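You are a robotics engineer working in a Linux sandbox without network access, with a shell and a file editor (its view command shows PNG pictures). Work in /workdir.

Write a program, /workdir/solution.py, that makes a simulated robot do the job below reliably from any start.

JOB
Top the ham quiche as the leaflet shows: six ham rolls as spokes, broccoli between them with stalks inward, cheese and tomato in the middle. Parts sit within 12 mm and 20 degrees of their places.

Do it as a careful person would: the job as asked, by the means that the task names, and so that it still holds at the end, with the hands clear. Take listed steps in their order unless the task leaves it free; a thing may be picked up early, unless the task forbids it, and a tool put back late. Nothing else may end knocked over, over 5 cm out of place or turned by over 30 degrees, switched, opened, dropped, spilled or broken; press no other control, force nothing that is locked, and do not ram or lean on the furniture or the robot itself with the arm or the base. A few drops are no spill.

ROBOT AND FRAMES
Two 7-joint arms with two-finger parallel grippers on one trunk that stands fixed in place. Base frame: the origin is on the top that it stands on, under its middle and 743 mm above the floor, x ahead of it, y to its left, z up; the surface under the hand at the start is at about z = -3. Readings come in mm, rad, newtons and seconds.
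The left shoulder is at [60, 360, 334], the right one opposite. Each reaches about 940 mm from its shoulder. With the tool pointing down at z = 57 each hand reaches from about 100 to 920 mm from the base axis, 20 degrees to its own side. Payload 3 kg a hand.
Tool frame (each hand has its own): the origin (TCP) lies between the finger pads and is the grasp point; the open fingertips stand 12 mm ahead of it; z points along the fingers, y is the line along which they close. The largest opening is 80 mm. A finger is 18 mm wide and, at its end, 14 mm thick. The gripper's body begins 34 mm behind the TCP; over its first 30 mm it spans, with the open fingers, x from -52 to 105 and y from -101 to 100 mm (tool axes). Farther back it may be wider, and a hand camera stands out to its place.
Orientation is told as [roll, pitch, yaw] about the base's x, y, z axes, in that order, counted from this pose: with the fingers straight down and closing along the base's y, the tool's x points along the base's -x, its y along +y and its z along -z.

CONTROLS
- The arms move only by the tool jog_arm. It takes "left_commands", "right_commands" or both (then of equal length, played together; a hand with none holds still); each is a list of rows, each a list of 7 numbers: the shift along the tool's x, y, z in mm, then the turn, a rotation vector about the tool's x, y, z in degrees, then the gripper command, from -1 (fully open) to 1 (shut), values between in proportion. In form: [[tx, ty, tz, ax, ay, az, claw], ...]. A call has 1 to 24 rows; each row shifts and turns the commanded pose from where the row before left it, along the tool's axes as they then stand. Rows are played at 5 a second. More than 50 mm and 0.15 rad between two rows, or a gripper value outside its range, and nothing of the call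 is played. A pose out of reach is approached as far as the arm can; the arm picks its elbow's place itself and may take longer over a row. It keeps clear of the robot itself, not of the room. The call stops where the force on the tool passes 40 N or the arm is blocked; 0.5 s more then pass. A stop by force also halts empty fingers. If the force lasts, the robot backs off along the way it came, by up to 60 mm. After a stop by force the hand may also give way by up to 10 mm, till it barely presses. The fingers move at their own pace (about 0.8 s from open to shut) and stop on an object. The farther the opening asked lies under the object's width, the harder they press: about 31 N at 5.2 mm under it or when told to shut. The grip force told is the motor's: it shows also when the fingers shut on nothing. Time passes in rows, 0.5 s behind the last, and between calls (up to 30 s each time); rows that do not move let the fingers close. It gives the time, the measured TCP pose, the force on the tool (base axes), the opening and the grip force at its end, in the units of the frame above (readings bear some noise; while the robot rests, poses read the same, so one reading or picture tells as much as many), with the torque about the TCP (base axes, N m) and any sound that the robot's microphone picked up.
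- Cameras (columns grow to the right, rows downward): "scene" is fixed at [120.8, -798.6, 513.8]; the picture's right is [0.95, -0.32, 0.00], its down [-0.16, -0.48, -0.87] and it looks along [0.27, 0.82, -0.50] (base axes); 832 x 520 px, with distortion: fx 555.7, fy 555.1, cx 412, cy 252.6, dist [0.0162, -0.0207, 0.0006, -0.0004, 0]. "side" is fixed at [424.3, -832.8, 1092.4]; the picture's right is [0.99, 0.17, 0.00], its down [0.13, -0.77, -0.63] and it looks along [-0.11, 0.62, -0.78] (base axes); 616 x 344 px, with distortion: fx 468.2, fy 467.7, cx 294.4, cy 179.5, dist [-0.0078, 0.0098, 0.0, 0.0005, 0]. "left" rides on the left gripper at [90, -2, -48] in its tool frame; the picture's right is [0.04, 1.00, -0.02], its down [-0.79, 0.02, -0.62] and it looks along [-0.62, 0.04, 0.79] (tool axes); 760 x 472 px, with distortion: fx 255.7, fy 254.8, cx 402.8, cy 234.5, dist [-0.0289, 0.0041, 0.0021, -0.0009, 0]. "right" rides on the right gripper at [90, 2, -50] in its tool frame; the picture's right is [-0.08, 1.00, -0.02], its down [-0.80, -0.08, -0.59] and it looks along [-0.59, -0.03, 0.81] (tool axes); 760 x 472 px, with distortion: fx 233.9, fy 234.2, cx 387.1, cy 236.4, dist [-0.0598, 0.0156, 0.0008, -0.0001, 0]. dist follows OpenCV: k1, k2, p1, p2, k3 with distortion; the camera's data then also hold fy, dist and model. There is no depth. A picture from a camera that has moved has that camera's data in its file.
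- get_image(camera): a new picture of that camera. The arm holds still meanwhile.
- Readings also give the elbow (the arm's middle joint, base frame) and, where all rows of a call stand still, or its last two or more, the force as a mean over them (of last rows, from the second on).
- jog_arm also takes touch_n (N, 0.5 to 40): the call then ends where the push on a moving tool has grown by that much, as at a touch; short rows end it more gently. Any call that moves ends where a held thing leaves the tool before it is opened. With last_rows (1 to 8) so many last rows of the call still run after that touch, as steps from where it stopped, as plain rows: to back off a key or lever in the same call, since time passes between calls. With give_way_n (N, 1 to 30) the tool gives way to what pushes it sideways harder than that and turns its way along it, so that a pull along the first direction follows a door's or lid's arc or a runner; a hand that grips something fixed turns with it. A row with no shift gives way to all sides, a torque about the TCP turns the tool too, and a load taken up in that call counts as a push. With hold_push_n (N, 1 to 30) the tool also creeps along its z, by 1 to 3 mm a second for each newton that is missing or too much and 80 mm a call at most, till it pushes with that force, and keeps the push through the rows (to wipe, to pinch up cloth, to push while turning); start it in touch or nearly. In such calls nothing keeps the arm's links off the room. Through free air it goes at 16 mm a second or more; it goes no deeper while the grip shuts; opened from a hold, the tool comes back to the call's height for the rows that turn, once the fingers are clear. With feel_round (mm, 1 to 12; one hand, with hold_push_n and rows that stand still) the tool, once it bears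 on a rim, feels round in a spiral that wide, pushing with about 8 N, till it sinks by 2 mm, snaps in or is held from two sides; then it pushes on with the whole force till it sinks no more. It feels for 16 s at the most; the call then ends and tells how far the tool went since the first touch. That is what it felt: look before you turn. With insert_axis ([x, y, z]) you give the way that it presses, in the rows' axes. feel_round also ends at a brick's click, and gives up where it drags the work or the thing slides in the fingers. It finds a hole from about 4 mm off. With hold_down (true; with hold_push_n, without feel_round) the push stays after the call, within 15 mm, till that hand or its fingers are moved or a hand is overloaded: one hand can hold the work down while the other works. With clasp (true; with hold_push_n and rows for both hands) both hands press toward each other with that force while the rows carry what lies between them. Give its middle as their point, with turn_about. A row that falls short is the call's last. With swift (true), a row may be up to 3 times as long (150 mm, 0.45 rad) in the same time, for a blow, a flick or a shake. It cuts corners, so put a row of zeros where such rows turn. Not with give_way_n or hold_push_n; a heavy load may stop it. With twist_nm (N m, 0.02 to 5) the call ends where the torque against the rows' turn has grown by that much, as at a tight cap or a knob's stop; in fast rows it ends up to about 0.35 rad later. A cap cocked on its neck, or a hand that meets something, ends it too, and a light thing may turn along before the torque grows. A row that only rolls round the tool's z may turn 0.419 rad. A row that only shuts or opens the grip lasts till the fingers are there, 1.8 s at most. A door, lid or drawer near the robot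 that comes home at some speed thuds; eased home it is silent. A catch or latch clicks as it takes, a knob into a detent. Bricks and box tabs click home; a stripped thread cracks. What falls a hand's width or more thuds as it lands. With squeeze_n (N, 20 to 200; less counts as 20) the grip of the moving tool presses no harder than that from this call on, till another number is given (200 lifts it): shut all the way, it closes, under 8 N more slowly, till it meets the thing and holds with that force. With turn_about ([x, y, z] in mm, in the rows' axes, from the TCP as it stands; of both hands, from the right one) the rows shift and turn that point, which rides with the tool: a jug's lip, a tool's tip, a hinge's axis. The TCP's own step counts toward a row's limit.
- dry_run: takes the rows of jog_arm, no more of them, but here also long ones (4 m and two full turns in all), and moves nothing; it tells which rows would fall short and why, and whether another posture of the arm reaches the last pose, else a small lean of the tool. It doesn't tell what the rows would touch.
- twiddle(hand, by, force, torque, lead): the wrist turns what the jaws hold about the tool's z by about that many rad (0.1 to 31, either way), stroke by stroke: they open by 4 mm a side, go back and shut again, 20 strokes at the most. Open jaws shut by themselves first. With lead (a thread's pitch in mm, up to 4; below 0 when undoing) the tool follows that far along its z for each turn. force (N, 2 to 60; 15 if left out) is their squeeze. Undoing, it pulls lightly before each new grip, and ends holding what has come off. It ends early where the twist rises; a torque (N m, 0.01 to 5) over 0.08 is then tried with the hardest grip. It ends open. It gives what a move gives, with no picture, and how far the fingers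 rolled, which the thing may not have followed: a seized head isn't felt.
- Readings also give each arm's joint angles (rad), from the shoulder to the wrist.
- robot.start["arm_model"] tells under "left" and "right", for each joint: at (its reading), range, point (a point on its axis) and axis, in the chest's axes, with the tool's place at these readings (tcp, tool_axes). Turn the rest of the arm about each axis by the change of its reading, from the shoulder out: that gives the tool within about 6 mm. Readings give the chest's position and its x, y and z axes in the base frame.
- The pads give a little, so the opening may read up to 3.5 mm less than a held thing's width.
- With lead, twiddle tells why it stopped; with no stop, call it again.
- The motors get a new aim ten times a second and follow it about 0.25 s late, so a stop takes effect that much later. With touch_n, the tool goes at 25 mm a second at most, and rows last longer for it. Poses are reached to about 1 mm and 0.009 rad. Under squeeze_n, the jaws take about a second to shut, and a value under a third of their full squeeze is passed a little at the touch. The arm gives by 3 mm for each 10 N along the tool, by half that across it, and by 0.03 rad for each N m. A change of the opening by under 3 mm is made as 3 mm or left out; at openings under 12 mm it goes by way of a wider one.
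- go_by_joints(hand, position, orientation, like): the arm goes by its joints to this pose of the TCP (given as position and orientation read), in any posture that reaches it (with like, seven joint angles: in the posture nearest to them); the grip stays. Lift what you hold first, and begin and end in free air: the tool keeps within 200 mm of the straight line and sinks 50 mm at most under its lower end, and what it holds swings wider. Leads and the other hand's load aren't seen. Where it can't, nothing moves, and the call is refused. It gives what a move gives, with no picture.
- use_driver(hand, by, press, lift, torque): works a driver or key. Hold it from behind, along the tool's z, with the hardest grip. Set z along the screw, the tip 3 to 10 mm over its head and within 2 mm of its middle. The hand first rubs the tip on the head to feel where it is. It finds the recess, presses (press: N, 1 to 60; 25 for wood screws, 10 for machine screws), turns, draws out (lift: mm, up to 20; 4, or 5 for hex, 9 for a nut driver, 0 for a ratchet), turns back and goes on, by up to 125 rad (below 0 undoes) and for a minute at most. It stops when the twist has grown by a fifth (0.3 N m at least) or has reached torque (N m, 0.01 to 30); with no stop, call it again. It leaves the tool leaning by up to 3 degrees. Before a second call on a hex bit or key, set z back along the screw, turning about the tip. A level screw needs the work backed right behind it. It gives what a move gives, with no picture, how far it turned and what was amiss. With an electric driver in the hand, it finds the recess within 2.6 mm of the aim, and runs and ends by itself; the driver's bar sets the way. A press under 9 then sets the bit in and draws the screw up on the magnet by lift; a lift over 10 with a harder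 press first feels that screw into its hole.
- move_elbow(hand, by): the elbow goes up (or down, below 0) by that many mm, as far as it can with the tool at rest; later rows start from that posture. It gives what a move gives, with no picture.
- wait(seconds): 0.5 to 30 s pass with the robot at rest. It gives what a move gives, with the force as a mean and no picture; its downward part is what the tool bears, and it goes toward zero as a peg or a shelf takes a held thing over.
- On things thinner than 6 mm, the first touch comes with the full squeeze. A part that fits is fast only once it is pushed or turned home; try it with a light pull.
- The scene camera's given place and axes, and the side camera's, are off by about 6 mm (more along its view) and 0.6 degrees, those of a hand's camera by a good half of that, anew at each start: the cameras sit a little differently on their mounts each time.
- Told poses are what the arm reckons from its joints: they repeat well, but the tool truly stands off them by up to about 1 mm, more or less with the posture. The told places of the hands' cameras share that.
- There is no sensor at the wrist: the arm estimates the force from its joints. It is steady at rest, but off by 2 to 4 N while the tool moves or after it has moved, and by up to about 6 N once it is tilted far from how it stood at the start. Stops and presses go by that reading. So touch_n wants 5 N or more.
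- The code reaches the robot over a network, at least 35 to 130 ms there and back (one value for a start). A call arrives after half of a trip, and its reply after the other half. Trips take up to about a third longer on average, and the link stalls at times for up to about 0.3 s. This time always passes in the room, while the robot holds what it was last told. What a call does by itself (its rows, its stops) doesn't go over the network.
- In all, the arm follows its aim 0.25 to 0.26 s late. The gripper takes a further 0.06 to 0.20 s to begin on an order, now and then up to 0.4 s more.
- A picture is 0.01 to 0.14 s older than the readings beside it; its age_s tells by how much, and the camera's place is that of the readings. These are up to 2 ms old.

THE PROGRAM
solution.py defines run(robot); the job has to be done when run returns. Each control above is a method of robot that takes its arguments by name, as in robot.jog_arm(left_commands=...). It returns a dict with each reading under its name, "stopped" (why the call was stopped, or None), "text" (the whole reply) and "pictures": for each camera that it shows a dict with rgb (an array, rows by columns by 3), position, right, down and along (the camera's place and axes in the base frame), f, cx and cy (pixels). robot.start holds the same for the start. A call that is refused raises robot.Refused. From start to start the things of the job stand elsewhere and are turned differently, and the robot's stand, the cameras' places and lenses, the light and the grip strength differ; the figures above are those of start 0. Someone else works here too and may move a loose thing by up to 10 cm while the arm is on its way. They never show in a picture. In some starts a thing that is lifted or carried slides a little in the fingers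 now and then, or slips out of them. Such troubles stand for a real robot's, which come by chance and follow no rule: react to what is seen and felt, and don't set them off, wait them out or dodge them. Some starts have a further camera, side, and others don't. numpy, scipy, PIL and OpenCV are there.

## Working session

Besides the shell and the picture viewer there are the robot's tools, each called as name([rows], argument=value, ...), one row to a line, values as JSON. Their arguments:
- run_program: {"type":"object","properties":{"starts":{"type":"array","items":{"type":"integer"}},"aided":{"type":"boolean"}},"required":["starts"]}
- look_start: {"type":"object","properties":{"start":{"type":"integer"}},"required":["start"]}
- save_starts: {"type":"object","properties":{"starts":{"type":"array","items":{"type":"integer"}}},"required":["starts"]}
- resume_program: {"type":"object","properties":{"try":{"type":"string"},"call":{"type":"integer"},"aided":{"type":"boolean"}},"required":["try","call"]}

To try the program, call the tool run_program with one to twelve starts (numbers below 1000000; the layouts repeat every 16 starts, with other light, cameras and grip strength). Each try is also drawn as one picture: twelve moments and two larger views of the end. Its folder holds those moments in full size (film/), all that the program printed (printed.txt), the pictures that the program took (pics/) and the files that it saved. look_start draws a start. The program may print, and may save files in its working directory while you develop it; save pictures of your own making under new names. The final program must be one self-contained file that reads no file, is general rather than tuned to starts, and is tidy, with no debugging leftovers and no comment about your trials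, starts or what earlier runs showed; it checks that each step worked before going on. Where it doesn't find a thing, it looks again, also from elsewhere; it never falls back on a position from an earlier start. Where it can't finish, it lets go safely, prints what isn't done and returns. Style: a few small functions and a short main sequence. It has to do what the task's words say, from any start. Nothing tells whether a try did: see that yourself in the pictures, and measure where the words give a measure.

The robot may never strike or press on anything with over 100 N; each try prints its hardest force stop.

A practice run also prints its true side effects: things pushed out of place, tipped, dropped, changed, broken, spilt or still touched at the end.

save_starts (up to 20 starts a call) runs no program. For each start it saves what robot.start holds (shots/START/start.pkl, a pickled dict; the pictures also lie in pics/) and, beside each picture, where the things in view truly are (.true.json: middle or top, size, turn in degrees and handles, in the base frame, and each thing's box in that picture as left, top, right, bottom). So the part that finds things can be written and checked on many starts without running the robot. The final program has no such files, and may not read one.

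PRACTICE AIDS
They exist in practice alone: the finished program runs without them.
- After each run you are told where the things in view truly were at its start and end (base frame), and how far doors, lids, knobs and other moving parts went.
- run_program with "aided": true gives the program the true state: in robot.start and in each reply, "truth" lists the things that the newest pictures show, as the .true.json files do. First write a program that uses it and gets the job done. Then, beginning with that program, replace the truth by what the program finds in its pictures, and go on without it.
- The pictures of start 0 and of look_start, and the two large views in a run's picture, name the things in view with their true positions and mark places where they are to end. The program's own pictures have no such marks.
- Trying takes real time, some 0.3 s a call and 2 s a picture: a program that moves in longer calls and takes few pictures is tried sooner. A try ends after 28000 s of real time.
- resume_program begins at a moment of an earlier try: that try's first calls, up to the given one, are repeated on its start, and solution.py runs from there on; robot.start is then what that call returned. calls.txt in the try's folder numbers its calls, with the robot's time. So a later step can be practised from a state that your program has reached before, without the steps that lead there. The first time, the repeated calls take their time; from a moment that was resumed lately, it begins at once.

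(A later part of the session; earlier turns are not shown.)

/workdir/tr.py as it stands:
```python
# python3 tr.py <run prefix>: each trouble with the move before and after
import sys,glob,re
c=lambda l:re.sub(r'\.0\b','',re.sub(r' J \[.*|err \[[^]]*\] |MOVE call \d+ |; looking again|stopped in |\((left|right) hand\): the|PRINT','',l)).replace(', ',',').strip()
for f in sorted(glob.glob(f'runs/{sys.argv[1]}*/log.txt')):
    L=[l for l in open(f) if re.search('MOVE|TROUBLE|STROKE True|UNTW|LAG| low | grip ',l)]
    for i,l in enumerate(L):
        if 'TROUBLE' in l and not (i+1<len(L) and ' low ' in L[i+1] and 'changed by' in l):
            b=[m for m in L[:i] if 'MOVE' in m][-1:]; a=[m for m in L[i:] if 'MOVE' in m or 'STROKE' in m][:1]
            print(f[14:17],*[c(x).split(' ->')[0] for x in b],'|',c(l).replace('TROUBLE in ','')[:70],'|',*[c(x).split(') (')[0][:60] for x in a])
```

run_program(starts=[325,326,332,335,337,338,341,343,344,346,350,352])

```text
start 325: the program ran to its end; ended at 1627 s after 1162 calls; force stops 0; side effects: none; picture: runs/081_start325/film.png
truly, at the start (base frame, mm): ham quiche middle [272.0, 147.0, 19.0], turned -123.0 degrees; broccoli floret middle [313.0, 499.0, 8.0], turned -68.0 degrees; broccoli floret middle [265.0, 434.0, 8.0], turned 45.0 degrees; broccoli floret middle [270.0, 385.0, 8.0], turned 16.0 degrees; broccoli floret middle [388.0, 480.0, 8.0], turned 106.0 degrees; broccoli floret middle [376.0, 400.0, 8.0], turned 88.0 degrees; broccoli floret middle [336.0, 363.0, 8.0], turned -172.0 degrees; ham roll middle [127.0, -57.0, 13.0], turned -25.0 degrees; ham roll middle [120.0, -104.0, 13.0], turned -15.0 degrees; ham roll middle [90.0, -153.0, 13.0], turned -10.0 degrees; ham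 roll middle [211.0, -51.0, 13.0], turned 157.0 degrees; ham roll middle [209.0, -106.0, 13.0], turned 10.0 degrees; ham roll middle [184.0, -168.0, 13.0], turned 50.0 degrees; goat cheese round middle [10.0, -243.0, 8.0], turned -159.0 degrees; cherry tomato half middle [58.0, -72.0, 10.0], turned -63.0 degrees; quiche leaflet middle [498.0, 68.0, 128.0], turned -104.0 degrees
truly, at the end (base frame, mm): ham quiche middle [272.0, 147.0, 19.0], turned -123.0 degrees; broccoli floret middle [271.0, 85.0, 30.0], turned -92.0 degrees; broccoli floret middle [328.0, 176.0, 30.0], turned 27.0 degrees; broccoli floret middle [217.0, 118.0, 30.0], turned -153.0 degrees; broccoli floret middle [221.0, 180.0, 30.0], turned 149.0 degrees; broccoli floret middle [327.0, 113.0, 30.0], turned -32.0 degrees; broccoli floret middle [275.0, 210.0, 30.0], turned 86.0 degrees; ham roll middle [218.0, 150.0, 29.0], turned -2.0 degrees; ham roll middle [299.0, 97.0, 29.0], turned 118.0 degrees; ham roll middle [243.0, 99.0, 29.0], turned 58.0 degrees; ham roll middle [329.0, 145.0, 29.0], turned -1.0 degrees; ham roll middle [301.0, 196.0, 29.0], turned 58.0 degrees; ham roll middle [247.0, 197.0, 29.0], turned 118.0 degrees; goat cheese round middle [275.0, 146.0, 28.0], turned 138.0 degrees; cherry tomato half middle [274.0, 146.0, 43.0], turned 59.0 degrees; window handle middle [565.0, -439.0, 482.0], turned to 0.0 degrees (shut 0.0, open 90.0)
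truly, parts that move: window handle turns from 0 (shut) to 90 (open) degrees: 0 at the start, 0 to 0 on the way, 0 at the end
cheese round: the right arm fell short; looking again
The quiche is topped.

start 326: the program ran to its end; ended at 855 s after 513 calls; force stops 0; side effects: none; picture: runs/081_start326/film.png
truly, at the start (base frame, mm): ham quiche middle [335.0, 27.0, 16.0], turned -102.0 degrees; broccoli floret middle [202.0, 446.0, 1.0], turned 123.0 degrees; broccoli floret middle [314.0, 353.0, 5.0], turned -79.0 degrees; broccoli floret middle [313.0, 258.0, 5.0], turned 178.0 degrees; broccoli floret middle [393.0, 339.0, 5.0], turned 86.0 degrees; broccoli floret middle [393.0, 289.0, 5.0], turned 49.0 degrees; broccoli floret middle [367.0, 246.0, 5.0], turned -80.0 degrees; ham roll middle [213.0, -170.0, 10.0], turned -142.0 degrees; ham roll middle [210.0, -222.0, 10.0], turned 168.0 degrees; ham roll middle [196.0, -260.0, 10.0], turned -2.0 degrees; ham roll middle [299.0, -174.0, 10.0], turned -68.0 degrees; ham roll middle [296.0, -226.0, 10.0], turned -178.0 degrees; ham roll middle [294.0, -287.0, 10.0], turned 67.0 degrees; goat cheese round middle [321.0, -332.0, 9.0], turned -66.0 degrees; cherry tomato half middle [205.0, -358.0, 10.0], turned 158.0 degrees; quiche leaflet middle [565.0, 10.0, 125.0], turned -94.0 degrees
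truly, at the end (base frame, mm): ham quiche middle [335.0, 27.0, 16.0], turned -102.0 degrees; broccoli floret middle [398.0, 14.0, 27.0], turned -12.0 degrees; broccoli floret middle [356.0, -32.0, 27.0], turned -73.0 degrees; broccoli floret middle [274.0, 40.0, 27.0], turned 170.0 degrees; broccoli floret middle [315.0, 87.0, 27.0], turned 108.0 degrees; broccoli floret middle [378.0, 75.0, 27.0], turned 46.0 degrees; broccoli floret middle [294.0, -19.0, 27.0], turned -132.0 degrees; ham roll middle [282.0, 9.0, 26.0], turned -162.0 degrees; ham roll middle [324.0, -28.0, 26.0], turned -102.0 degrees; ham roll middle [348.0, 82.0, 26.0], turned 78.0 degrees; ham roll middle [387.0, 45.0, 26.0], turned -163.0 degrees; ham roll middle [378.0, -11.0, 26.0], turned -42.0 degrees; ham roll middle [294.0, 65.0, 26.0], turned 138.0 degrees; goat cheese round middle [335.0, 28.0, 25.0], turned -107.0 degrees; cherry tomato half middle [336.0, 26.0, 39.0], turned -96.0 degrees; small salt pot middle [254.0, 714.0, 18.0], turned 86.0 degrees
truly, parts that move: window handle turns from 0 (shut) to 90 (open) degrees: 0 at the start, 0 to 0 on the way, 0 at the end
The quiche is topped.

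start 332: the program ran to its end; ended at 997 s after 635 calls; force stops 0; side effects: none; picture: runs/081_start332/film.png
truly, at the start (base frame, mm): ham quiche middle [321.0, -125.0, 23.0], turned 7.0 degrees; broccoli floret middle [160.0, 242.0, 8.0], turned 110.0 degrees; broccoli floret middle [286.0, 191.0, 12.0], turned 56.0 degrees; broccoli floret middle [275.0, 117.0, 12.0], turned 59.0 degrees; broccoli floret middle [357.0, 240.0, 12.0], turned -134.0 degrees; broccoli floret middle [352.0, 163.0, 12.0], turned 103.0 degrees; broccoli floret middle [332.0, 118.0, 12.0], turned 178.0 degrees; ham roll middle [291.0, -322.0, 17.0], turned 17.0 degrees; ham roll middle [287.0, -363.0, 17.0], turned 12.0 degrees; ham roll middle [272.0, -414.0, 17.0], turned -17.0 degrees; ham roll middle [361.0, -300.0, 17.0], turned -23.0 degrees; ham roll middle [367.0, -370.0, 17.0], turned 173.0 degrees; ham roll middle [407.0, -406.0, 17.0], turned 12.0 degrees; goat cheese round middle [355.0, -527.0, 16.0], turned 126.0 degrees; cherry tomato half middle [223.0, -420.0, 8.0], turned 51.0 degrees; quiche leaflet middle [571.0, -50.0, 132.0], turned -83.0 degrees
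truly, at the end (base frame, mm): ham quiche middle [321.0, -125.0, 23.0], turned 7.0 degrees; broccoli floret middle [378.0, -150.0, 34.0], turned -23.0 degrees; broccoli floret middle [372.0, -87.0, 34.0], turned 36.0 degrees; broccoli floret middle [315.0, -63.0, 34.0], turned 95.0 degrees; broccoli floret middle [328.0, -183.0, 34.0], turned -84.0 degrees; broccoli floret middle [269.0, -164.0, 34.0], turned -143.0 degrees; broccoli floret middle [265.0, -101.0, 34.0], turned 156.0 degrees; ham roll middle [345.0, -71.0, 33.0], turned 66.0 degrees; ham roll middle [288.0, -79.0, 33.0], turned 126.0 degrees; ham roll middle [355.0, -170.0, 33.0], turned 126.0 degrees; ham roll middle [377.0, -118.0, 33.0], turned 6.0 degrees; ham roll middle [263.0, -130.0, 33.0], turned -174.0 degrees; ham roll middle [298.0, -176.0, 33.0], turned 66.0 degrees; goat cheese round middle [322.0, -126.0, 32.0], turned 102.0 degrees; cherry tomato half middle [323.0, -126.0, 47.0], turned 176.0 degrees; boiled egg middle [251.0, 650.0, 31.0], turned 96.0 degrees
broccoli floret: the broccoli floret is not where it was; looking again
The quiche is topped.

start 335: the program ran to its end; ended at 975 s after 606 calls; force stops 0; side effects: none; picture: runs/081_start335/film.png
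truly, at the start (base frame, mm): ham quiche middle [348.0, 104.0, 23.0], turned -70.0 degrees; broccoli floret middle [308.0, 480.0, 12.0], turned -137.0 degrees; broccoli floret middle [209.0, 566.0, 8.0], turned -92.0 degrees; broccoli floret middle [273.0, 403.0, 12.0], turned -63.0 degrees; broccoli floret middle [358.0, 505.0, 12.0], turned 115.0 degrees; broccoli floret middle [347.0, 450.0, 12.0], turned 40.0 degrees; broccoli floret middle [340.0, 378.0, 12.0], turned -122.0 degrees; ham roll middle [282.0, -71.0, 17.0], turned 49.0 degrees; ham roll middle [295.0, -132.0, 17.0], turned 169.0 degrees; ham roll middle [286.0, -187.0, 17.0], turned 107.0 degrees; ham roll middle [371.0, -83.0, 17.0], turned -130.0 degrees; ham roll middle [386.0, -125.0, 17.0], turned -128.0 degrees; ham roll middle [354.0, -183.0, 17.0], turned 169.0 degrees; goat cheese round middle [393.0, -269.0, 16.0], turned 133.0 degrees; cherry tomato half middle [181.0, -93.0, 8.0], turned -57.0 degrees; quiche leaflet middle [586.0, 141.0, 132.0], turned -85.0 degrees
truly, at the end (base frame, mm): ham quiche middle [348.0, 104.0, 23.0], turned -70.0 degrees; broccoli floret middle [358.0, 165.0, 34.0], turned 80.0 degrees; broccoli floret middle [299.0, 144.0, 34.0], turned 140.0 degrees; broccoli floret middle [407.0, 125.0, 34.0], turned 20.0 degrees; broccoli floret middle [289.0, 82.0, 34.0], turned -159.0 degrees; broccoli floret middle [398.0, 62.0, 34.0], turned -40.0 degrees; broccoli floret middle [338.0, 44.0, 34.0], turned -98.0 degrees; ham roll middle [294.0, 114.0, 33.0], turned 170.0 degrees; ham roll middle [383.0, 148.0, 33.0], turned 50.0 degrees; ham roll middle [329.0, 158.0, 33.0], turned 110.0 degrees; ham roll middle [312.0, 60.0, 33.0], turned -130.0 degrees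; ham roll middle [404.0, 93.0, 33.0], turned 170.0 degrees; ham roll middle [368.0, 50.0, 33.0], turned -70.0 degrees; goat cheese round middle [349.0, 102.0, 32.0], turned -58.0 degrees; cherry tomato half middle [350.0, 102.0, 47.0], turned 54.0 degrees; small salt pot middle [209.0, 821.0, 25.0], turned 91.0 degrees
cheese round: stopped in row 11 (right hand): the force on the tool changed by as much as was asked; looking again
The quiche is topped.

start 337: the program ran to its end; ended at 1129 s after 696 calls; force stops 0; side effects: none; picture: runs/081_start337/film.png
truly, at the start (base frame, mm): ham quiche middle [367.0, 87.0, 16.0], turned -104.0 degrees; broccoli floret middle [408.0, 410.0, 5.0], turned 77.0 degrees; broccoli floret middle [342.0, 388.0, 5.0], turned -164.0 degrees; broccoli floret middle [358.0, 323.0, 5.0], turned -69.0 degrees; broccoli floret middle [464.0, 376.0, 5.0], turned 136.0 degrees; broccoli floret middle [423.0, 344.0, 5.0], turned -89.0 degrees; broccoli floret middle [432.0, 278.0, 5.0], turned 46.0 degrees; ham roll middle [218.0, -96.0, 10.0], turned 103.0 degrees; ham roll middle [210.0, -156.0, 10.0], turned -3.0 degrees; ham roll middle [203.0, -224.0, 10.0], turned 121.0 degrees; ham roll middle [320.0, -131.0, 10.0], turned -63.0 degrees; ham roll middle [290.0, -165.0, 10.0], turned 121.0 degrees; ham roll middle [274.0, -245.0, 10.0], turned -133.0 degrees; goat cheese round middle [247.0, -302.0, 9.0], turned 82.0 degrees; cherry tomato half middle [166.0, -210.0, 11.0], turned 115.0 degrees; window handle middle [683.0, -464.0, 479.0], turned to 0.0 degrees (shut 0.0, open 90.0)
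truly, at the end (base frame, mm): ham quiche middle [367.0, 87.0, 16.0], turned -104.0 degrees; broccoli floret middle [351.0, 147.0, 27.0], turned 107.0 degrees; broccoli floret middle [430.0, 72.0, 27.0], turned -13.0 degrees; broccoli floret middle [324.0, 41.0, 27.0], turned -134.0 degrees; broccoli floret middle [410.0, 134.0, 27.0], turned 46.0 degrees; broccoli floret middle [384.0, 27.0, 27.0], turned -74.0 degrees; broccoli floret middle [305.0, 102.0, 27.0], turned 168.0 degrees; ham roll middle [419.0, 103.0, 26.0], turned 16.0 degrees; ham roll middle [353.0, 32.0, 26.0], turned 76.0 degrees; ham roll middle [311.0, 71.0, 26.0], turned 17.0 degrees; ham roll middle [382.0, 142.0, 26.0], turned -104.0 degrees; ham roll middle [325.0, 126.0, 26.0], turned 136.0 degrees; ham roll middle [407.0, 50.0, 26.0], turned -44.0 degrees; goat cheese round middle [368.0, 87.0, 25.0], turned 98.0 degrees; cherry tomato half middle [367.0, 87.0, 40.0], turned 160.0 degrees; small salt pot middle [397.0, 781.0, 19.0], turned 77.0 degrees
truly, parts that move: window handle turns from 0 (shut) to 90 (open) degrees: 0 at the start, 0 to 0 on the way, 0 at the end
broccoli floret: stopped in row 1 (left hand): the held thing left the tool; looking again
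The quiche is topped.

start 338: the program ran to its end; ended at 879 s after 517 calls; force stops 0; side effects: none; picture: runs/081_start338/film.png
truly, at the start (base frame, mm): ham quiche middle [342.0, -118.0, 22.0], turned -76.0 degrees; broccoli floret middle [279.0, 236.0, 11.0], turned 85.0 degrees; broccoli floret middle [222.0, 211.0, 11.0], turned -103.0 degrees; broccoli floret middle [272.0, 134.0, 11.0], turned -121.0 degrees; broccoli floret middle [329.0, 257.0, 11.0], turned -149.0 degrees; broccoli floret middle [341.0, 192.0, 11.0], turned 16.0 degrees; broccoli floret middle [316.0, 132.0, 11.0], turned 17.0 degrees; ham roll middle [307.0, -287.0, 17.0], turned -177.0 degrees; ham roll middle [282.0, -353.0, 17.0], turned -165.0 degrees; ham roll middle [309.0, -398.0, 17.0], turned 177.0 degrees; ham roll middle [391.0, -296.0, 17.0], turned 175.0 degrees; ham roll middle [375.0, -346.0, 17.0], turned -94.0 degrees; ham roll middle [376.0, -396.0, 17.0], turned -169.0 degrees; goat cheese round middle [274.0, -488.0, 15.0], turned 160.0 degrees; cherry tomato half middle [210.0, -316.0, 7.0], turned -105.0 degrees; quiche leaflet middle [607.0, -89.0, 131.0], turned -90.0 degrees
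truly, at the end (base frame, mm): ham quiche middle [342.0, -118.0, 22.0], turned -76.0 degrees; broccoli floret middle [403.0, -104.0, 33.0], turned 13.0 degrees; broccoli floret middle [387.0, -163.0, 33.0], turned -46.0 degrees; broccoli floret middle [326.0, -179.0, 33.0], turned -105.0 degrees; broccoli floret middle [284.0, -138.0, 33.0], turned -169.0 degrees; broccoli floret middle [359.0, -59.0, 33.0], turned 74.0 degrees; broccoli floret middle [299.0, -75.0, 33.0], turned 134.0 degrees; ham roll middle [357.0, -172.0, 33.0], turned -76.0 degrees; ham roll middle [302.0, -157.0, 33.0], turned -136.0 degrees; ham roll middle [329.0, -65.0, 33.0], turned -76.0 degrees; ham roll middle [397.0, -135.0, 33.0], turned -17.0 degrees; ham roll middle [382.0, -80.0, 33.0], turned -136.0 degrees; ham roll middle [291.0, -103.0, 33.0], turned -16.0 degrees; goat cheese round middle [342.0, -119.0, 31.0], turned 114.0 degrees; cherry tomato half middle [343.0, -117.0, 46.0], turned -62.0 degrees; boiled egg middle [292.0, 661.0, 30.0], turned 94.0 degrees
The quiche is topped.

start 341: the program ran to its end; ended at 1924 s after 1393 calls; force stops 0; side effects: none; picture: runs/081_start341/film.png
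truly, at the start (base frame, mm): ham quiche middle [272.0, 147.0, 19.0], turned -123.0 degrees; broccoli floret middle [313.0, 499.0, 8.0], turned -68.0 degrees; broccoli floret middle [265.0, 434.0, 8.0], turned 45.0 degrees; broccoli floret middle [270.0, 385.0, 8.0], turned 16.0 degrees; broccoli floret middle [388.0, 480.0, 8.0], turned 106.0 degrees; broccoli floret middle [376.0, 400.0, 8.0], turned 88.0 degrees; broccoli floret middle [336.0, 363.0, 8.0], turned -172.0 degrees; ham roll middle [127.0, -57.0, 13.0], turned -25.0 degrees; ham roll middle [120.0, -104.0, 13.0], turned -15.0 degrees; ham roll middle [90.0, -153.0, 13.0], turned -10.0 degrees; ham roll middle [211.0, -51.0, 13.0], turned 157.0 degrees; ham roll middle [209.0, -106.0, 13.0], turned 10.0 degrees; ham roll middle [184.0, -168.0, 13.0], turned 50.0 degrees; goat cheese round middle [10.0, -243.0, 8.0], turned -159.0 degrees; cherry tomato half middle [58.0, -72.0, 10.0], turned -63.0 degrees; quiche leaflet middle [498.0, 68.0, 128.0], turned -104.0 degrees
truly, at the end (base frame, mm): ham quiche middle [272.0, 147.0, 19.0], turned -123.0 degrees; broccoli floret middle [270.0, 82.0, 30.0], turned -91.0 degrees; broccoli floret middle [275.0, 209.0, 30.0], turned 90.0 degrees; broccoli floret middle [218.0, 120.0, 30.0], turned -142.0 degrees; broccoli floret middle [219.0, 178.0, 30.0], turned 148.0 degrees; broccoli floret middle [324.0, 114.0, 30.0], turned -28.0 degrees; broccoli floret middle [328.0, 177.0, 30.0], turned 28.0 degrees; ham roll middle [302.0, 195.0, 29.0], turned -122.0 degrees; ham roll middle [330.0, 145.0, 29.0], turned 177.0 degrees; ham roll middle [300.0, 94.0, 29.0], turned 117.0 degrees; ham roll middle [219.0, 150.0, 29.0], turned 178.0 degrees; ham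 roll middle [242.0, 98.0, 29.0], turned 58.0 degrees; ham roll middle [248.0, 195.0, 29.0], turned 118.0 degrees; goat cheese round middle [272.0, 146.0, 28.0], turned 77.0 degrees; cherry tomato half middle [273.0, 148.0, 43.0], turned 61.0 degrees
cheese round: stopped in row 3 (right hand): the held thing left the tool; looking again
cheese round: the left arm fell short; looking again
ham roll: the left arm fell short; looking again
ham roll: the left arm fell short; looking again
The quiche is topped.

start 343: the program ran to its end; ended at 1148 s after 720 calls; force stops 0; side effects: none; picture: runs/081_start343/film.png
truly, at the start (base frame, mm): ham quiche middle [247.0, -143.0, 18.0], turned -67.0 degrees; broccoli floret middle [129.0, 158.0, 7.0], turned -152.0 degrees; broccoli floret middle [187.0, 85.0, 7.0], turned 83.0 degrees; broccoli floret middle [223.0, 206.0, 7.0], turned 159.0 degrees; broccoli floret middle [207.0, 171.0, 7.0], turned -176.0 degrees; broccoli floret middle [242.0, 126.0, 7.0], turned -64.0 degrees; ham roll middle [261.0, -323.0, 12.0], turned -128.0 degrees; ham roll middle [284.0, -373.0, 12.0], turned -116.0 degrees; ham roll middle [284.0, -437.0, 12.0], turned -171.0 degrees; ham roll middle [356.0, -309.0, 12.0], turned -1.0 degrees; ham roll middle [340.0, -360.0, 12.0], turned 123.0 degrees; ham roll middle [353.0, -418.0, 12.0], turned 179.0 degrees; goat cheese round middle [263.0, -537.0, 11.0], turned 137.0 degrees; cherry tomato half middle [210.0, -456.0, 2.0], turned 116.0 degrees; quiche leaflet middle [529.0, -161.0, 127.0], turned -86.0 degrees; ham board middle [318.0, -411.0, -1.0], turned -81.0 degrees
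truly, at the end (base frame, mm): ham quiche middle [247.0, -143.0, 18.0], turned -67.0 degrees; broccoli floret middle [188.0, -167.0, 29.0], turned -158.0 degrees; broccoli floret middle [256.0, -78.0, 29.0], turned 83.0 degrees; broccoli floret middle [302.0, -121.0, 29.0], turned 19.0 degrees; broccoli floret middle [199.0, -107.0, 29.0], turned 144.0 degrees; broccoli floret middle [293.0, -177.0, 29.0], turned -38.0 degrees; broccoli floret middle [237.0, -206.0, 29.0], turned -97.0 degrees; ham roll middle [213.0, -185.0, 28.0], turned -128.0 degrees; ham roll middle [225.0, -88.0, 28.0], turned -68.0 degrees; ham roll middle [279.0, -98.0, 28.0], turned -128.0 degrees; ham roll middle [191.0, -137.0, 28.0], turned 172.0 degrees; ham roll middle [268.0, -193.0, 28.0], turned 112.0 degrees; ham roll middle [303.0, -149.0, 28.0], turned -8.0 degrees; goat cheese round middle [247.0, -142.0, 27.0], turned -81.0 degrees; cherry tomato half middle [246.0, -142.0, 41.0], turned -161.0 degrees; brunch leaflet middle [318.0, 757.0, 127.0], turned -76.0 degrees
broccoli floret: the fingers got no proper hold of the broccoli floret; looking again
The quiche is topped.

start 344: the program ran to its end; ended at 1206 s after 744 calls; force stops 0; side effects: none; picture: runs/081_start344/film.png
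truly, at the start (base frame, mm): ham quiche middle [339.0, -104.0, 22.0], turned -82.0 degrees; broccoli floret middle [280.0, 240.0, 11.0], turned -66.0 degrees; broccoli floret middle [313.0, 62.0, 7.0], turned 135.0 degrees; broccoli floret middle [320.0, 270.0, 11.0], turned -44.0 degrees; broccoli floret middle [273.0, 195.0, 11.0], turned -153.0 degrees; broccoli floret middle [336.0, 125.0, 11.0], turned -100.0 degrees; ham roll middle [315.0, -306.0, 17.0], turned -145.0 degrees; ham roll middle [321.0, -388.0, 17.0], turned 90.0 degrees; ham roll middle [371.0, -415.0, 17.0], turned -153.0 degrees; ham roll middle [394.0, -275.0, 17.0], turned -105.0 degrees; ham roll middle [422.0, -334.0, 17.0], turned 11.0 degrees; ham roll middle [446.0, -388.0, 17.0], turned -31.0 degrees; goat cheese round middle [338.0, -515.0, 12.0], turned -57.0 degrees; cherry tomato half middle [239.0, -369.0, 7.0], turned -59.0 degrees; quiche leaflet middle [607.0, -67.0, 131.0], turned -80.0 degrees; ham board middle [394.0, -385.0, 4.0], turned -66.0 degrees
truly, at the end (base frame, mm): ham quiche middle [340.0, -106.0, 22.0], turned -82.0 degrees; broccoli floret middle [318.0, -163.0, 33.0], turned -113.0 degrees; broccoli floret middle [403.0, -98.0, 33.0], turned 9.0 degrees; broccoli floret middle [368.0, -46.0, 33.0], turned 73.0 degrees; broccoli floret middle [380.0, -156.0, 33.0], turned -52.0 degrees; broccoli floret middle [302.0, -55.0, 33.0], turned 130.0 degrees; broccoli floret middle [275.0, -112.0, 33.0], turned -164.0 degrees; ham roll middle [349.0, -161.0, 33.0], turned -82.0 degrees; ham roll middle [333.0, -49.0, 33.0], turned 98.0 degrees; ham roll middle [384.0, -73.0, 33.0], turned -142.0 degrees; ham roll middle [289.0, -85.0, 33.0], turned -23.0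 degrees; ham roll middle [296.0, -141.0, 33.0], turned 38.0 degrees; ham roll middle [393.0, -128.0, 33.0], turned 158.0 degrees; goat cheese round middle [341.0, -107.0, 31.0], turned 12.0 degrees; cherry tomato half middle [340.0, -105.0, 46.0], turned -21.0 degrees; small juice bottle middle [302.0, 595.0, 50.0], turned 99.0 degrees
truly, parts that move: window handle turns from 0 (shut) to 90 (open) degrees: 0 at the start, 0 to 0 on the way, 0 at the end
broccoli floret: the right arm fell short; looking again
The quiche is topped.

start 346: the program ran to its end; ended at 1177 s after 716 calls; force stops 0; side effects: none; picture: runs/081_start346/film.png
truly, at the start (base frame, mm): ham quiche middle [320.0, -100.0, 20.0], turned -59.0 degrees; broccoli floret middle [217.0, 241.0, 9.0], turned 71.0 degrees; broccoli floret middle [202.0, 172.0, 9.0], turned -20.0 degrees; broccoli floret middle [218.0, 110.0, 9.0], turned -66.0 degrees; broccoli floret middle [301.0, 246.0, 9.0], turned 111.0 degrees; broccoli floret middle [279.0, 50.0, 5.0], turned -53.0 degrees; broccoli floret middle [314.0, 136.0, 9.0], turned 124.0 degrees; ham roll middle [309.0, -292.0, 14.0], turned 168.0 degrees; ham roll middle [321.0, -356.0, 14.0], turned 120.0 degrees; ham roll middle [325.0, -422.0, 14.0], turned 2.0 degrees; ham roll middle [413.0, -317.0, 14.0], turned 0.0 degrees; ham roll middle [408.0, -363.0, 14.0], turned -27.0 degrees; ham roll middle [402.0, -427.0, 14.0], turned 20.0 degrees; goat cheese round middle [407.0, -513.0, 13.0], turned 32.0 degrees; cherry tomato half middle [210.0, -394.0, 5.0], turned -79.0 degrees; quiche leaflet middle [577.0, -85.0, 129.0], turned -77.0 degrees
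truly, at the end (base frame, mm): ham quiche middle [320.0, -100.0, 20.0], turned -59.0 degrees; broccoli floret middle [266.0, -68.0, 31.0], turned 148.0 degrees; broccoli floret middle [320.0, -163.0, 31.0], turned -90.0 degrees; broccoli floret middle [266.0, -131.0, 31.0], turned -150.0 degrees; broccoli floret middle [376.0, -67.0, 31.0], turned 31.0 degrees; broccoli floret middle [376.0, -131.0, 31.0], turned -28.0 degrees; broccoli floret middle [322.0, -34.0, 31.0], turned 89.0 degrees; ham roll middle [349.0, -53.0, 30.0], turned -120.0 degrees; ham roll middle [293.0, -147.0, 30.0], turned 60.0 degrees; ham roll middle [294.0, -53.0, 30.0], turned 120.0 degrees; ham roll middle [348.0, -147.0, 30.0], turned 120.0 degrees; ham roll middle [375.0, -99.0, 30.0], turned -1.0 degrees; ham roll middle [264.0, -100.0, 30.0], turned 180.0 degrees; goat cheese round middle [322.0, -101.0, 29.0], turned 62.0 degrees; cherry tomato half middle [321.0, -99.0, 44.0], turned -79.0 degrees; small juice bottle middle [241.0, 579.0, 48.0], turned 101.0 degrees
ham roll: the fingers got no proper hold of the ham roll; looking again
The quiche is topped.

start 350: the program ran to its end; ended at 1073 s after 701 calls; force stops 0; side effects: none; picture: runs/081_start350/film.png
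truly, at the start (base frame, mm): ham quiche middle [305.0, 48.0, 14.0], turned -84.0 degrees; broccoli floret middle [268.0, 347.0, 3.0], turned -127.0 degrees; broccoli floret middle [153.0, 504.0, -1.0], turned 47.0 degrees; broccoli floret middle [267.0, 271.0, 3.0], turned 157.0 degrees; broccoli floret middle [341.0, 370.0, 3.0], turned 121.0 degrees; broccoli floret middle [308.0, 303.0, 3.0], turned -71.0 degrees; broccoli floret middle [316.0, 240.0, 3.0], turned 161.0 degrees; ham roll middle [262.0, -127.0, 8.0], turned -180.0 degrees; ham roll middle [245.0, -179.0, 8.0], turned 101.0 degrees; ham roll middle [240.0, -239.0, 8.0], turned -176.0 degrees; ham roll middle [319.0, -103.0, 8.0], turned -33.0 degrees; ham roll middle [304.0, -172.0, 8.0], turned 160.0 degrees; ham roll middle [332.0, -251.0, 8.0], turned 152.0 degrees; goat cheese round middle [365.0, -375.0, -3.0], turned -19.0 degrees; cherry tomato half middle [154.0, -267.0, -1.0], turned -131.0 degrees; quiche leaflet middle [567.0, 6.0, 123.0], turned -88.0 degrees
truly, at the end (base frame, mm): ham quiche middle [305.0, 48.0, 14.0], turned -84.0 degrees; broccoli floret middle [342.0, -2.0, 25.0], turned -58.0 degrees; broccoli floret middle [281.0, -10.0, 25.0], turned -115.0 degrees; broccoli floret middle [269.0, 99.0, 25.0], turned 126.0 degrees; broccoli floret middle [333.0, 105.0, 25.0], turned 67.0 degrees; broccoli floret middle [244.0, 40.0, 25.0], turned -173.0 degrees; broccoli floret middle [366.0, 52.0, 25.0], turned -2.0 degrees; ham roll middle [259.0, 13.0, 24.0], turned 36.0 degrees; ham roll middle [253.0, 71.0, 24.0], turned 156.0 degrees; ham roll middle [301.0, 104.0, 24.0], turned -84.0 degrees; ham roll middle [357.0, 25.0, 24.0], turned 156.0 degrees; ham roll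 middle [350.0, 80.0, 24.0], turned 36.0 degrees; ham roll middle [311.0, -8.0, 24.0], turned 96.0 degrees; goat cheese round middle [305.0, 49.0, 23.0], turned -13.0 degrees; cherry tomato half middle [306.0, 47.0, 38.0], turned -65.0 degrees; small juice bottle middle [336.0, 744.0, 42.0], turned 92.0 degrees
truly, parts that move: window handle turns from 0 (shut) to 90 (open) degrees: 0 at the start, 0 to 0 on the way, 0 at the end
broccoli floret: the fingers got no proper hold of the broccoli floret; looking again
The quiche is topped.

start 352: the program ran to its end; ended at 1546 s after 1003 calls; force stops 0; side effects: none; picture: runs/081_start352/film.png
truly, at the start (base frame, mm): ham quiche middle [319.0, 38.0, 21.0], turned -94.0 degrees; broccoli floret middle [218.0, 446.0, 6.0], turned -37.0 degrees; broccoli floret middle [256.0, 342.0, 10.0], turned 97.0 degrees; broccoli floret middle [291.0, 257.0, 10.0], turned -69.0 degrees; broccoli floret middle [348.0, 337.0, 10.0], turned 173.0 degrees; broccoli floret middle [340.0, 272.0, 10.0], turned 31.0 degrees; ham roll middle [281.0, -192.0, 15.0], turned -155.0 degrees; ham roll middle [286.0, -252.0, 15.0], turned -172.0 degrees; ham roll middle [290.0, -299.0, 15.0], turned 171.0 degrees; ham roll middle [356.0, -150.0, 15.0], turned -159.0 degrees; ham roll middle [367.0, -205.0, 15.0], turned 83.0 degrees; ham roll middle [359.0, -263.0, 15.0], turned 172.0 degrees; goat cheese round middle [371.0, -354.0, 14.0], turned -142.0 degrees; cherry tomato half middle [193.0, -373.0, 6.0], turned -118.0 degrees; quiche leaflet middle [583.0, 21.0, 130.0], turned -88.0 degrees; floret plate middle [316.0, 312.0, 10.0], turned -87.0 degrees
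truly, at the end (base frame, mm): ham quiche middle [319.0, 37.0, 21.0], turned -94.0 degrees; broccoli floret middle [384.0, 32.0, 32.0], turned -6.0 degrees; broccoli floret middle [353.0, 86.0, 32.0], turned 57.0 degrees; broccoli floret middle [285.0, -16.0, 32.0], turned -123.0 degrees; broccoli floret middle [348.0, -18.0, 32.0], turned -68.0 degrees; broccoli floret middle [293.0, 93.0, 32.0], turned 115.0 degrees; broccoli floret middle [259.0, 42.0, 32.0], turned 173.0 degrees; ham roll middle [323.0, 91.0, 31.0], turned -93.0 degrees; ham roll middle [271.0, 13.0, 31.0], turned -154.0 degrees; ham roll middle [316.0, -18.0, 31.0], turned -93.0 degrees; ham roll middle [371.0, 61.0, 31.0], turned -154.0 degrees; ham roll middle [273.0, 68.0, 31.0], turned 146.0 degrees; ham roll middle [366.0, 6.0, 31.0], turned -34.0 degrees; goat cheese round middle [322.0, 36.0, 30.0], turned -116.0 degrees; cherry tomato half middle [320.0, 38.0, 45.0], turned 56.0 degrees; small juice bottle middle [349.0, 701.0, 49.0], turned 93.0 degrees
broccoli floret: the fingers got no proper hold of the broccoli floret; looking again
The quiche is topped.
```

```bash
cd /workdir && python3 tr.py 081 | cut -c1-220 | tail -60; awk 'length>120' core.py | wc -l; wc -l core.py; cmp core.py core_081.py
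```

```text
325 360 right c[12.7,-243.7,1.7]0(0.95) (0,75) (0,48,2.5,3) room 7.8 | 393 jog the right arm fell short ([273,150,85,103,48],[272,150,85,103, | 478 left c[124.5,-216.3,11.7]0(0.91
325 1276 right h[221.7,-179.1,13.2]49(0.83) (0,0) (0,20,5,-3) room 20.6 | 1301 jog the right arm fell short ([243,193,85,118,20],[248,196,74,118 | 1324 left h[126.4,-164.1,13.2]169(0.83
332 310 left b[352.7,163.5,11.9]102(0.78) (5.5,0) (180,0,2.5,0) room 12.7 | 318 pick the broccoli floret is not where it was | 371 left b[298.8,182.7,11.9]121(0.74
335 170 right c[393.7,-269.7,15.6]0(0.83) (0,60) (0,0,2.5,0) room 30 | 178 jog row 11  force on the tool changed by as mu | 226 right c[343.8,-233.9,15.6]0(0.84
337 565 left b[430.9,278.3,4.7]47(0.67) (8,30) (180,20,5,-3) room 4.8 | 576 jog row 1  held thing left the tool | 641 left b[426,273.2,4.7]11(0.68
341 364 right c[12.5,-244.3,2.1]0(0.88) (0,75) (0,50,2.5,3) room 7.1 | 383 jog row 3  held thing left the tool | 453 left c[78.7,-157.1,11.6]0(0.76
341 453 left c[78.7,-157.1,11.6]0(0.76) (0,0) (180,0,2.5,0) room 11.1 | 470 jog the left arm fell short ([80,-159,86,-180,0],[80,-157,59,-180, | 561 left c[214.2,-244.6,12.1]0(0.88
341 453 left c[78.7,-157.1,11.6]0(0.76) (0,0) (180,0,2.5,0) room 11.1 | 471 jog the left arm fell short ([83,-128,86,-180,0],[81,-151,65,-180, | 561 left c[214.2,-244.6,12.1]0(0.88
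341 1387 left h[126.1,-167.5,13.6]169(0.85) (0,0) (180,0,5,6) room 14.7 | 1400 jog the left arm fell short ([132,-170,24,-11,0],[135,-168,40,-11 | 1488 right h[247,-120.8,13.6]11(0.84
341 1387 left h[126.1,-167.5,13.6]169(0.85) (0,0) (180,0,5,6) room 14.7 | 1402 jog the left arm fell short ([135,-168,86,-11,-0],[134,-168,63,-1 | 1488 right h[247,-120.8,13.6]11(0.84
341 1630 left h[126.1,-167.6,13.6]169(0.84) (0,0) (180,10,5,-3) room 29.3 | 1646 jog the left arm fell short ([125,-169,22,-11,10],[124,-166,45,-1 | 1726 left h[126.3,-167.6,13.6]169(0.84
343 286 left b[187,84.9,6.5]83(0.81) (5.5,0) (180,0,2.5,0) room 9.7 | 306 pick the fingers got no proper hold of the broccoli floret | 361 left b[199.2,111.3,6.5]58(0.74
344 562 right b[165.5,245.5,7.4]67(0.76) (0,90) (0,0,2.5,-3) room 13.8 | 572 jog the right arm fell short ([168,245,42,159,0],[170,246,92,157,0 | 649 right b[165.6,245.6,7.4]67(0.77
346 981 right h[414.2,-318,14.6]-0(0.88) (0,0) (0,0,5,0) room 18.9 | 998 pick the fingers got no proper hold of the ham roll | 1057 right h[358.1,-330.6,14.6]-0(0.88
350 412 left b[341.1,369.8,2.6]119(0.78) (5.5,0) (180,20,2.5,0) room 3.5 | 429 pick the fingers got no proper hold of the broccoli floret | 491 left b[341.4,296.6,2.6]160(0.80
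352 221 left b[348.1,336.8,9.6]172(0.76) (5.5,0) (180,10,2.5,0) room 13.7 | 233 pick the fingers got no proper hold of the broccoli floret | 302 right b[305.1,298.2,9.6]191(0.81
0
1123 core.py
```

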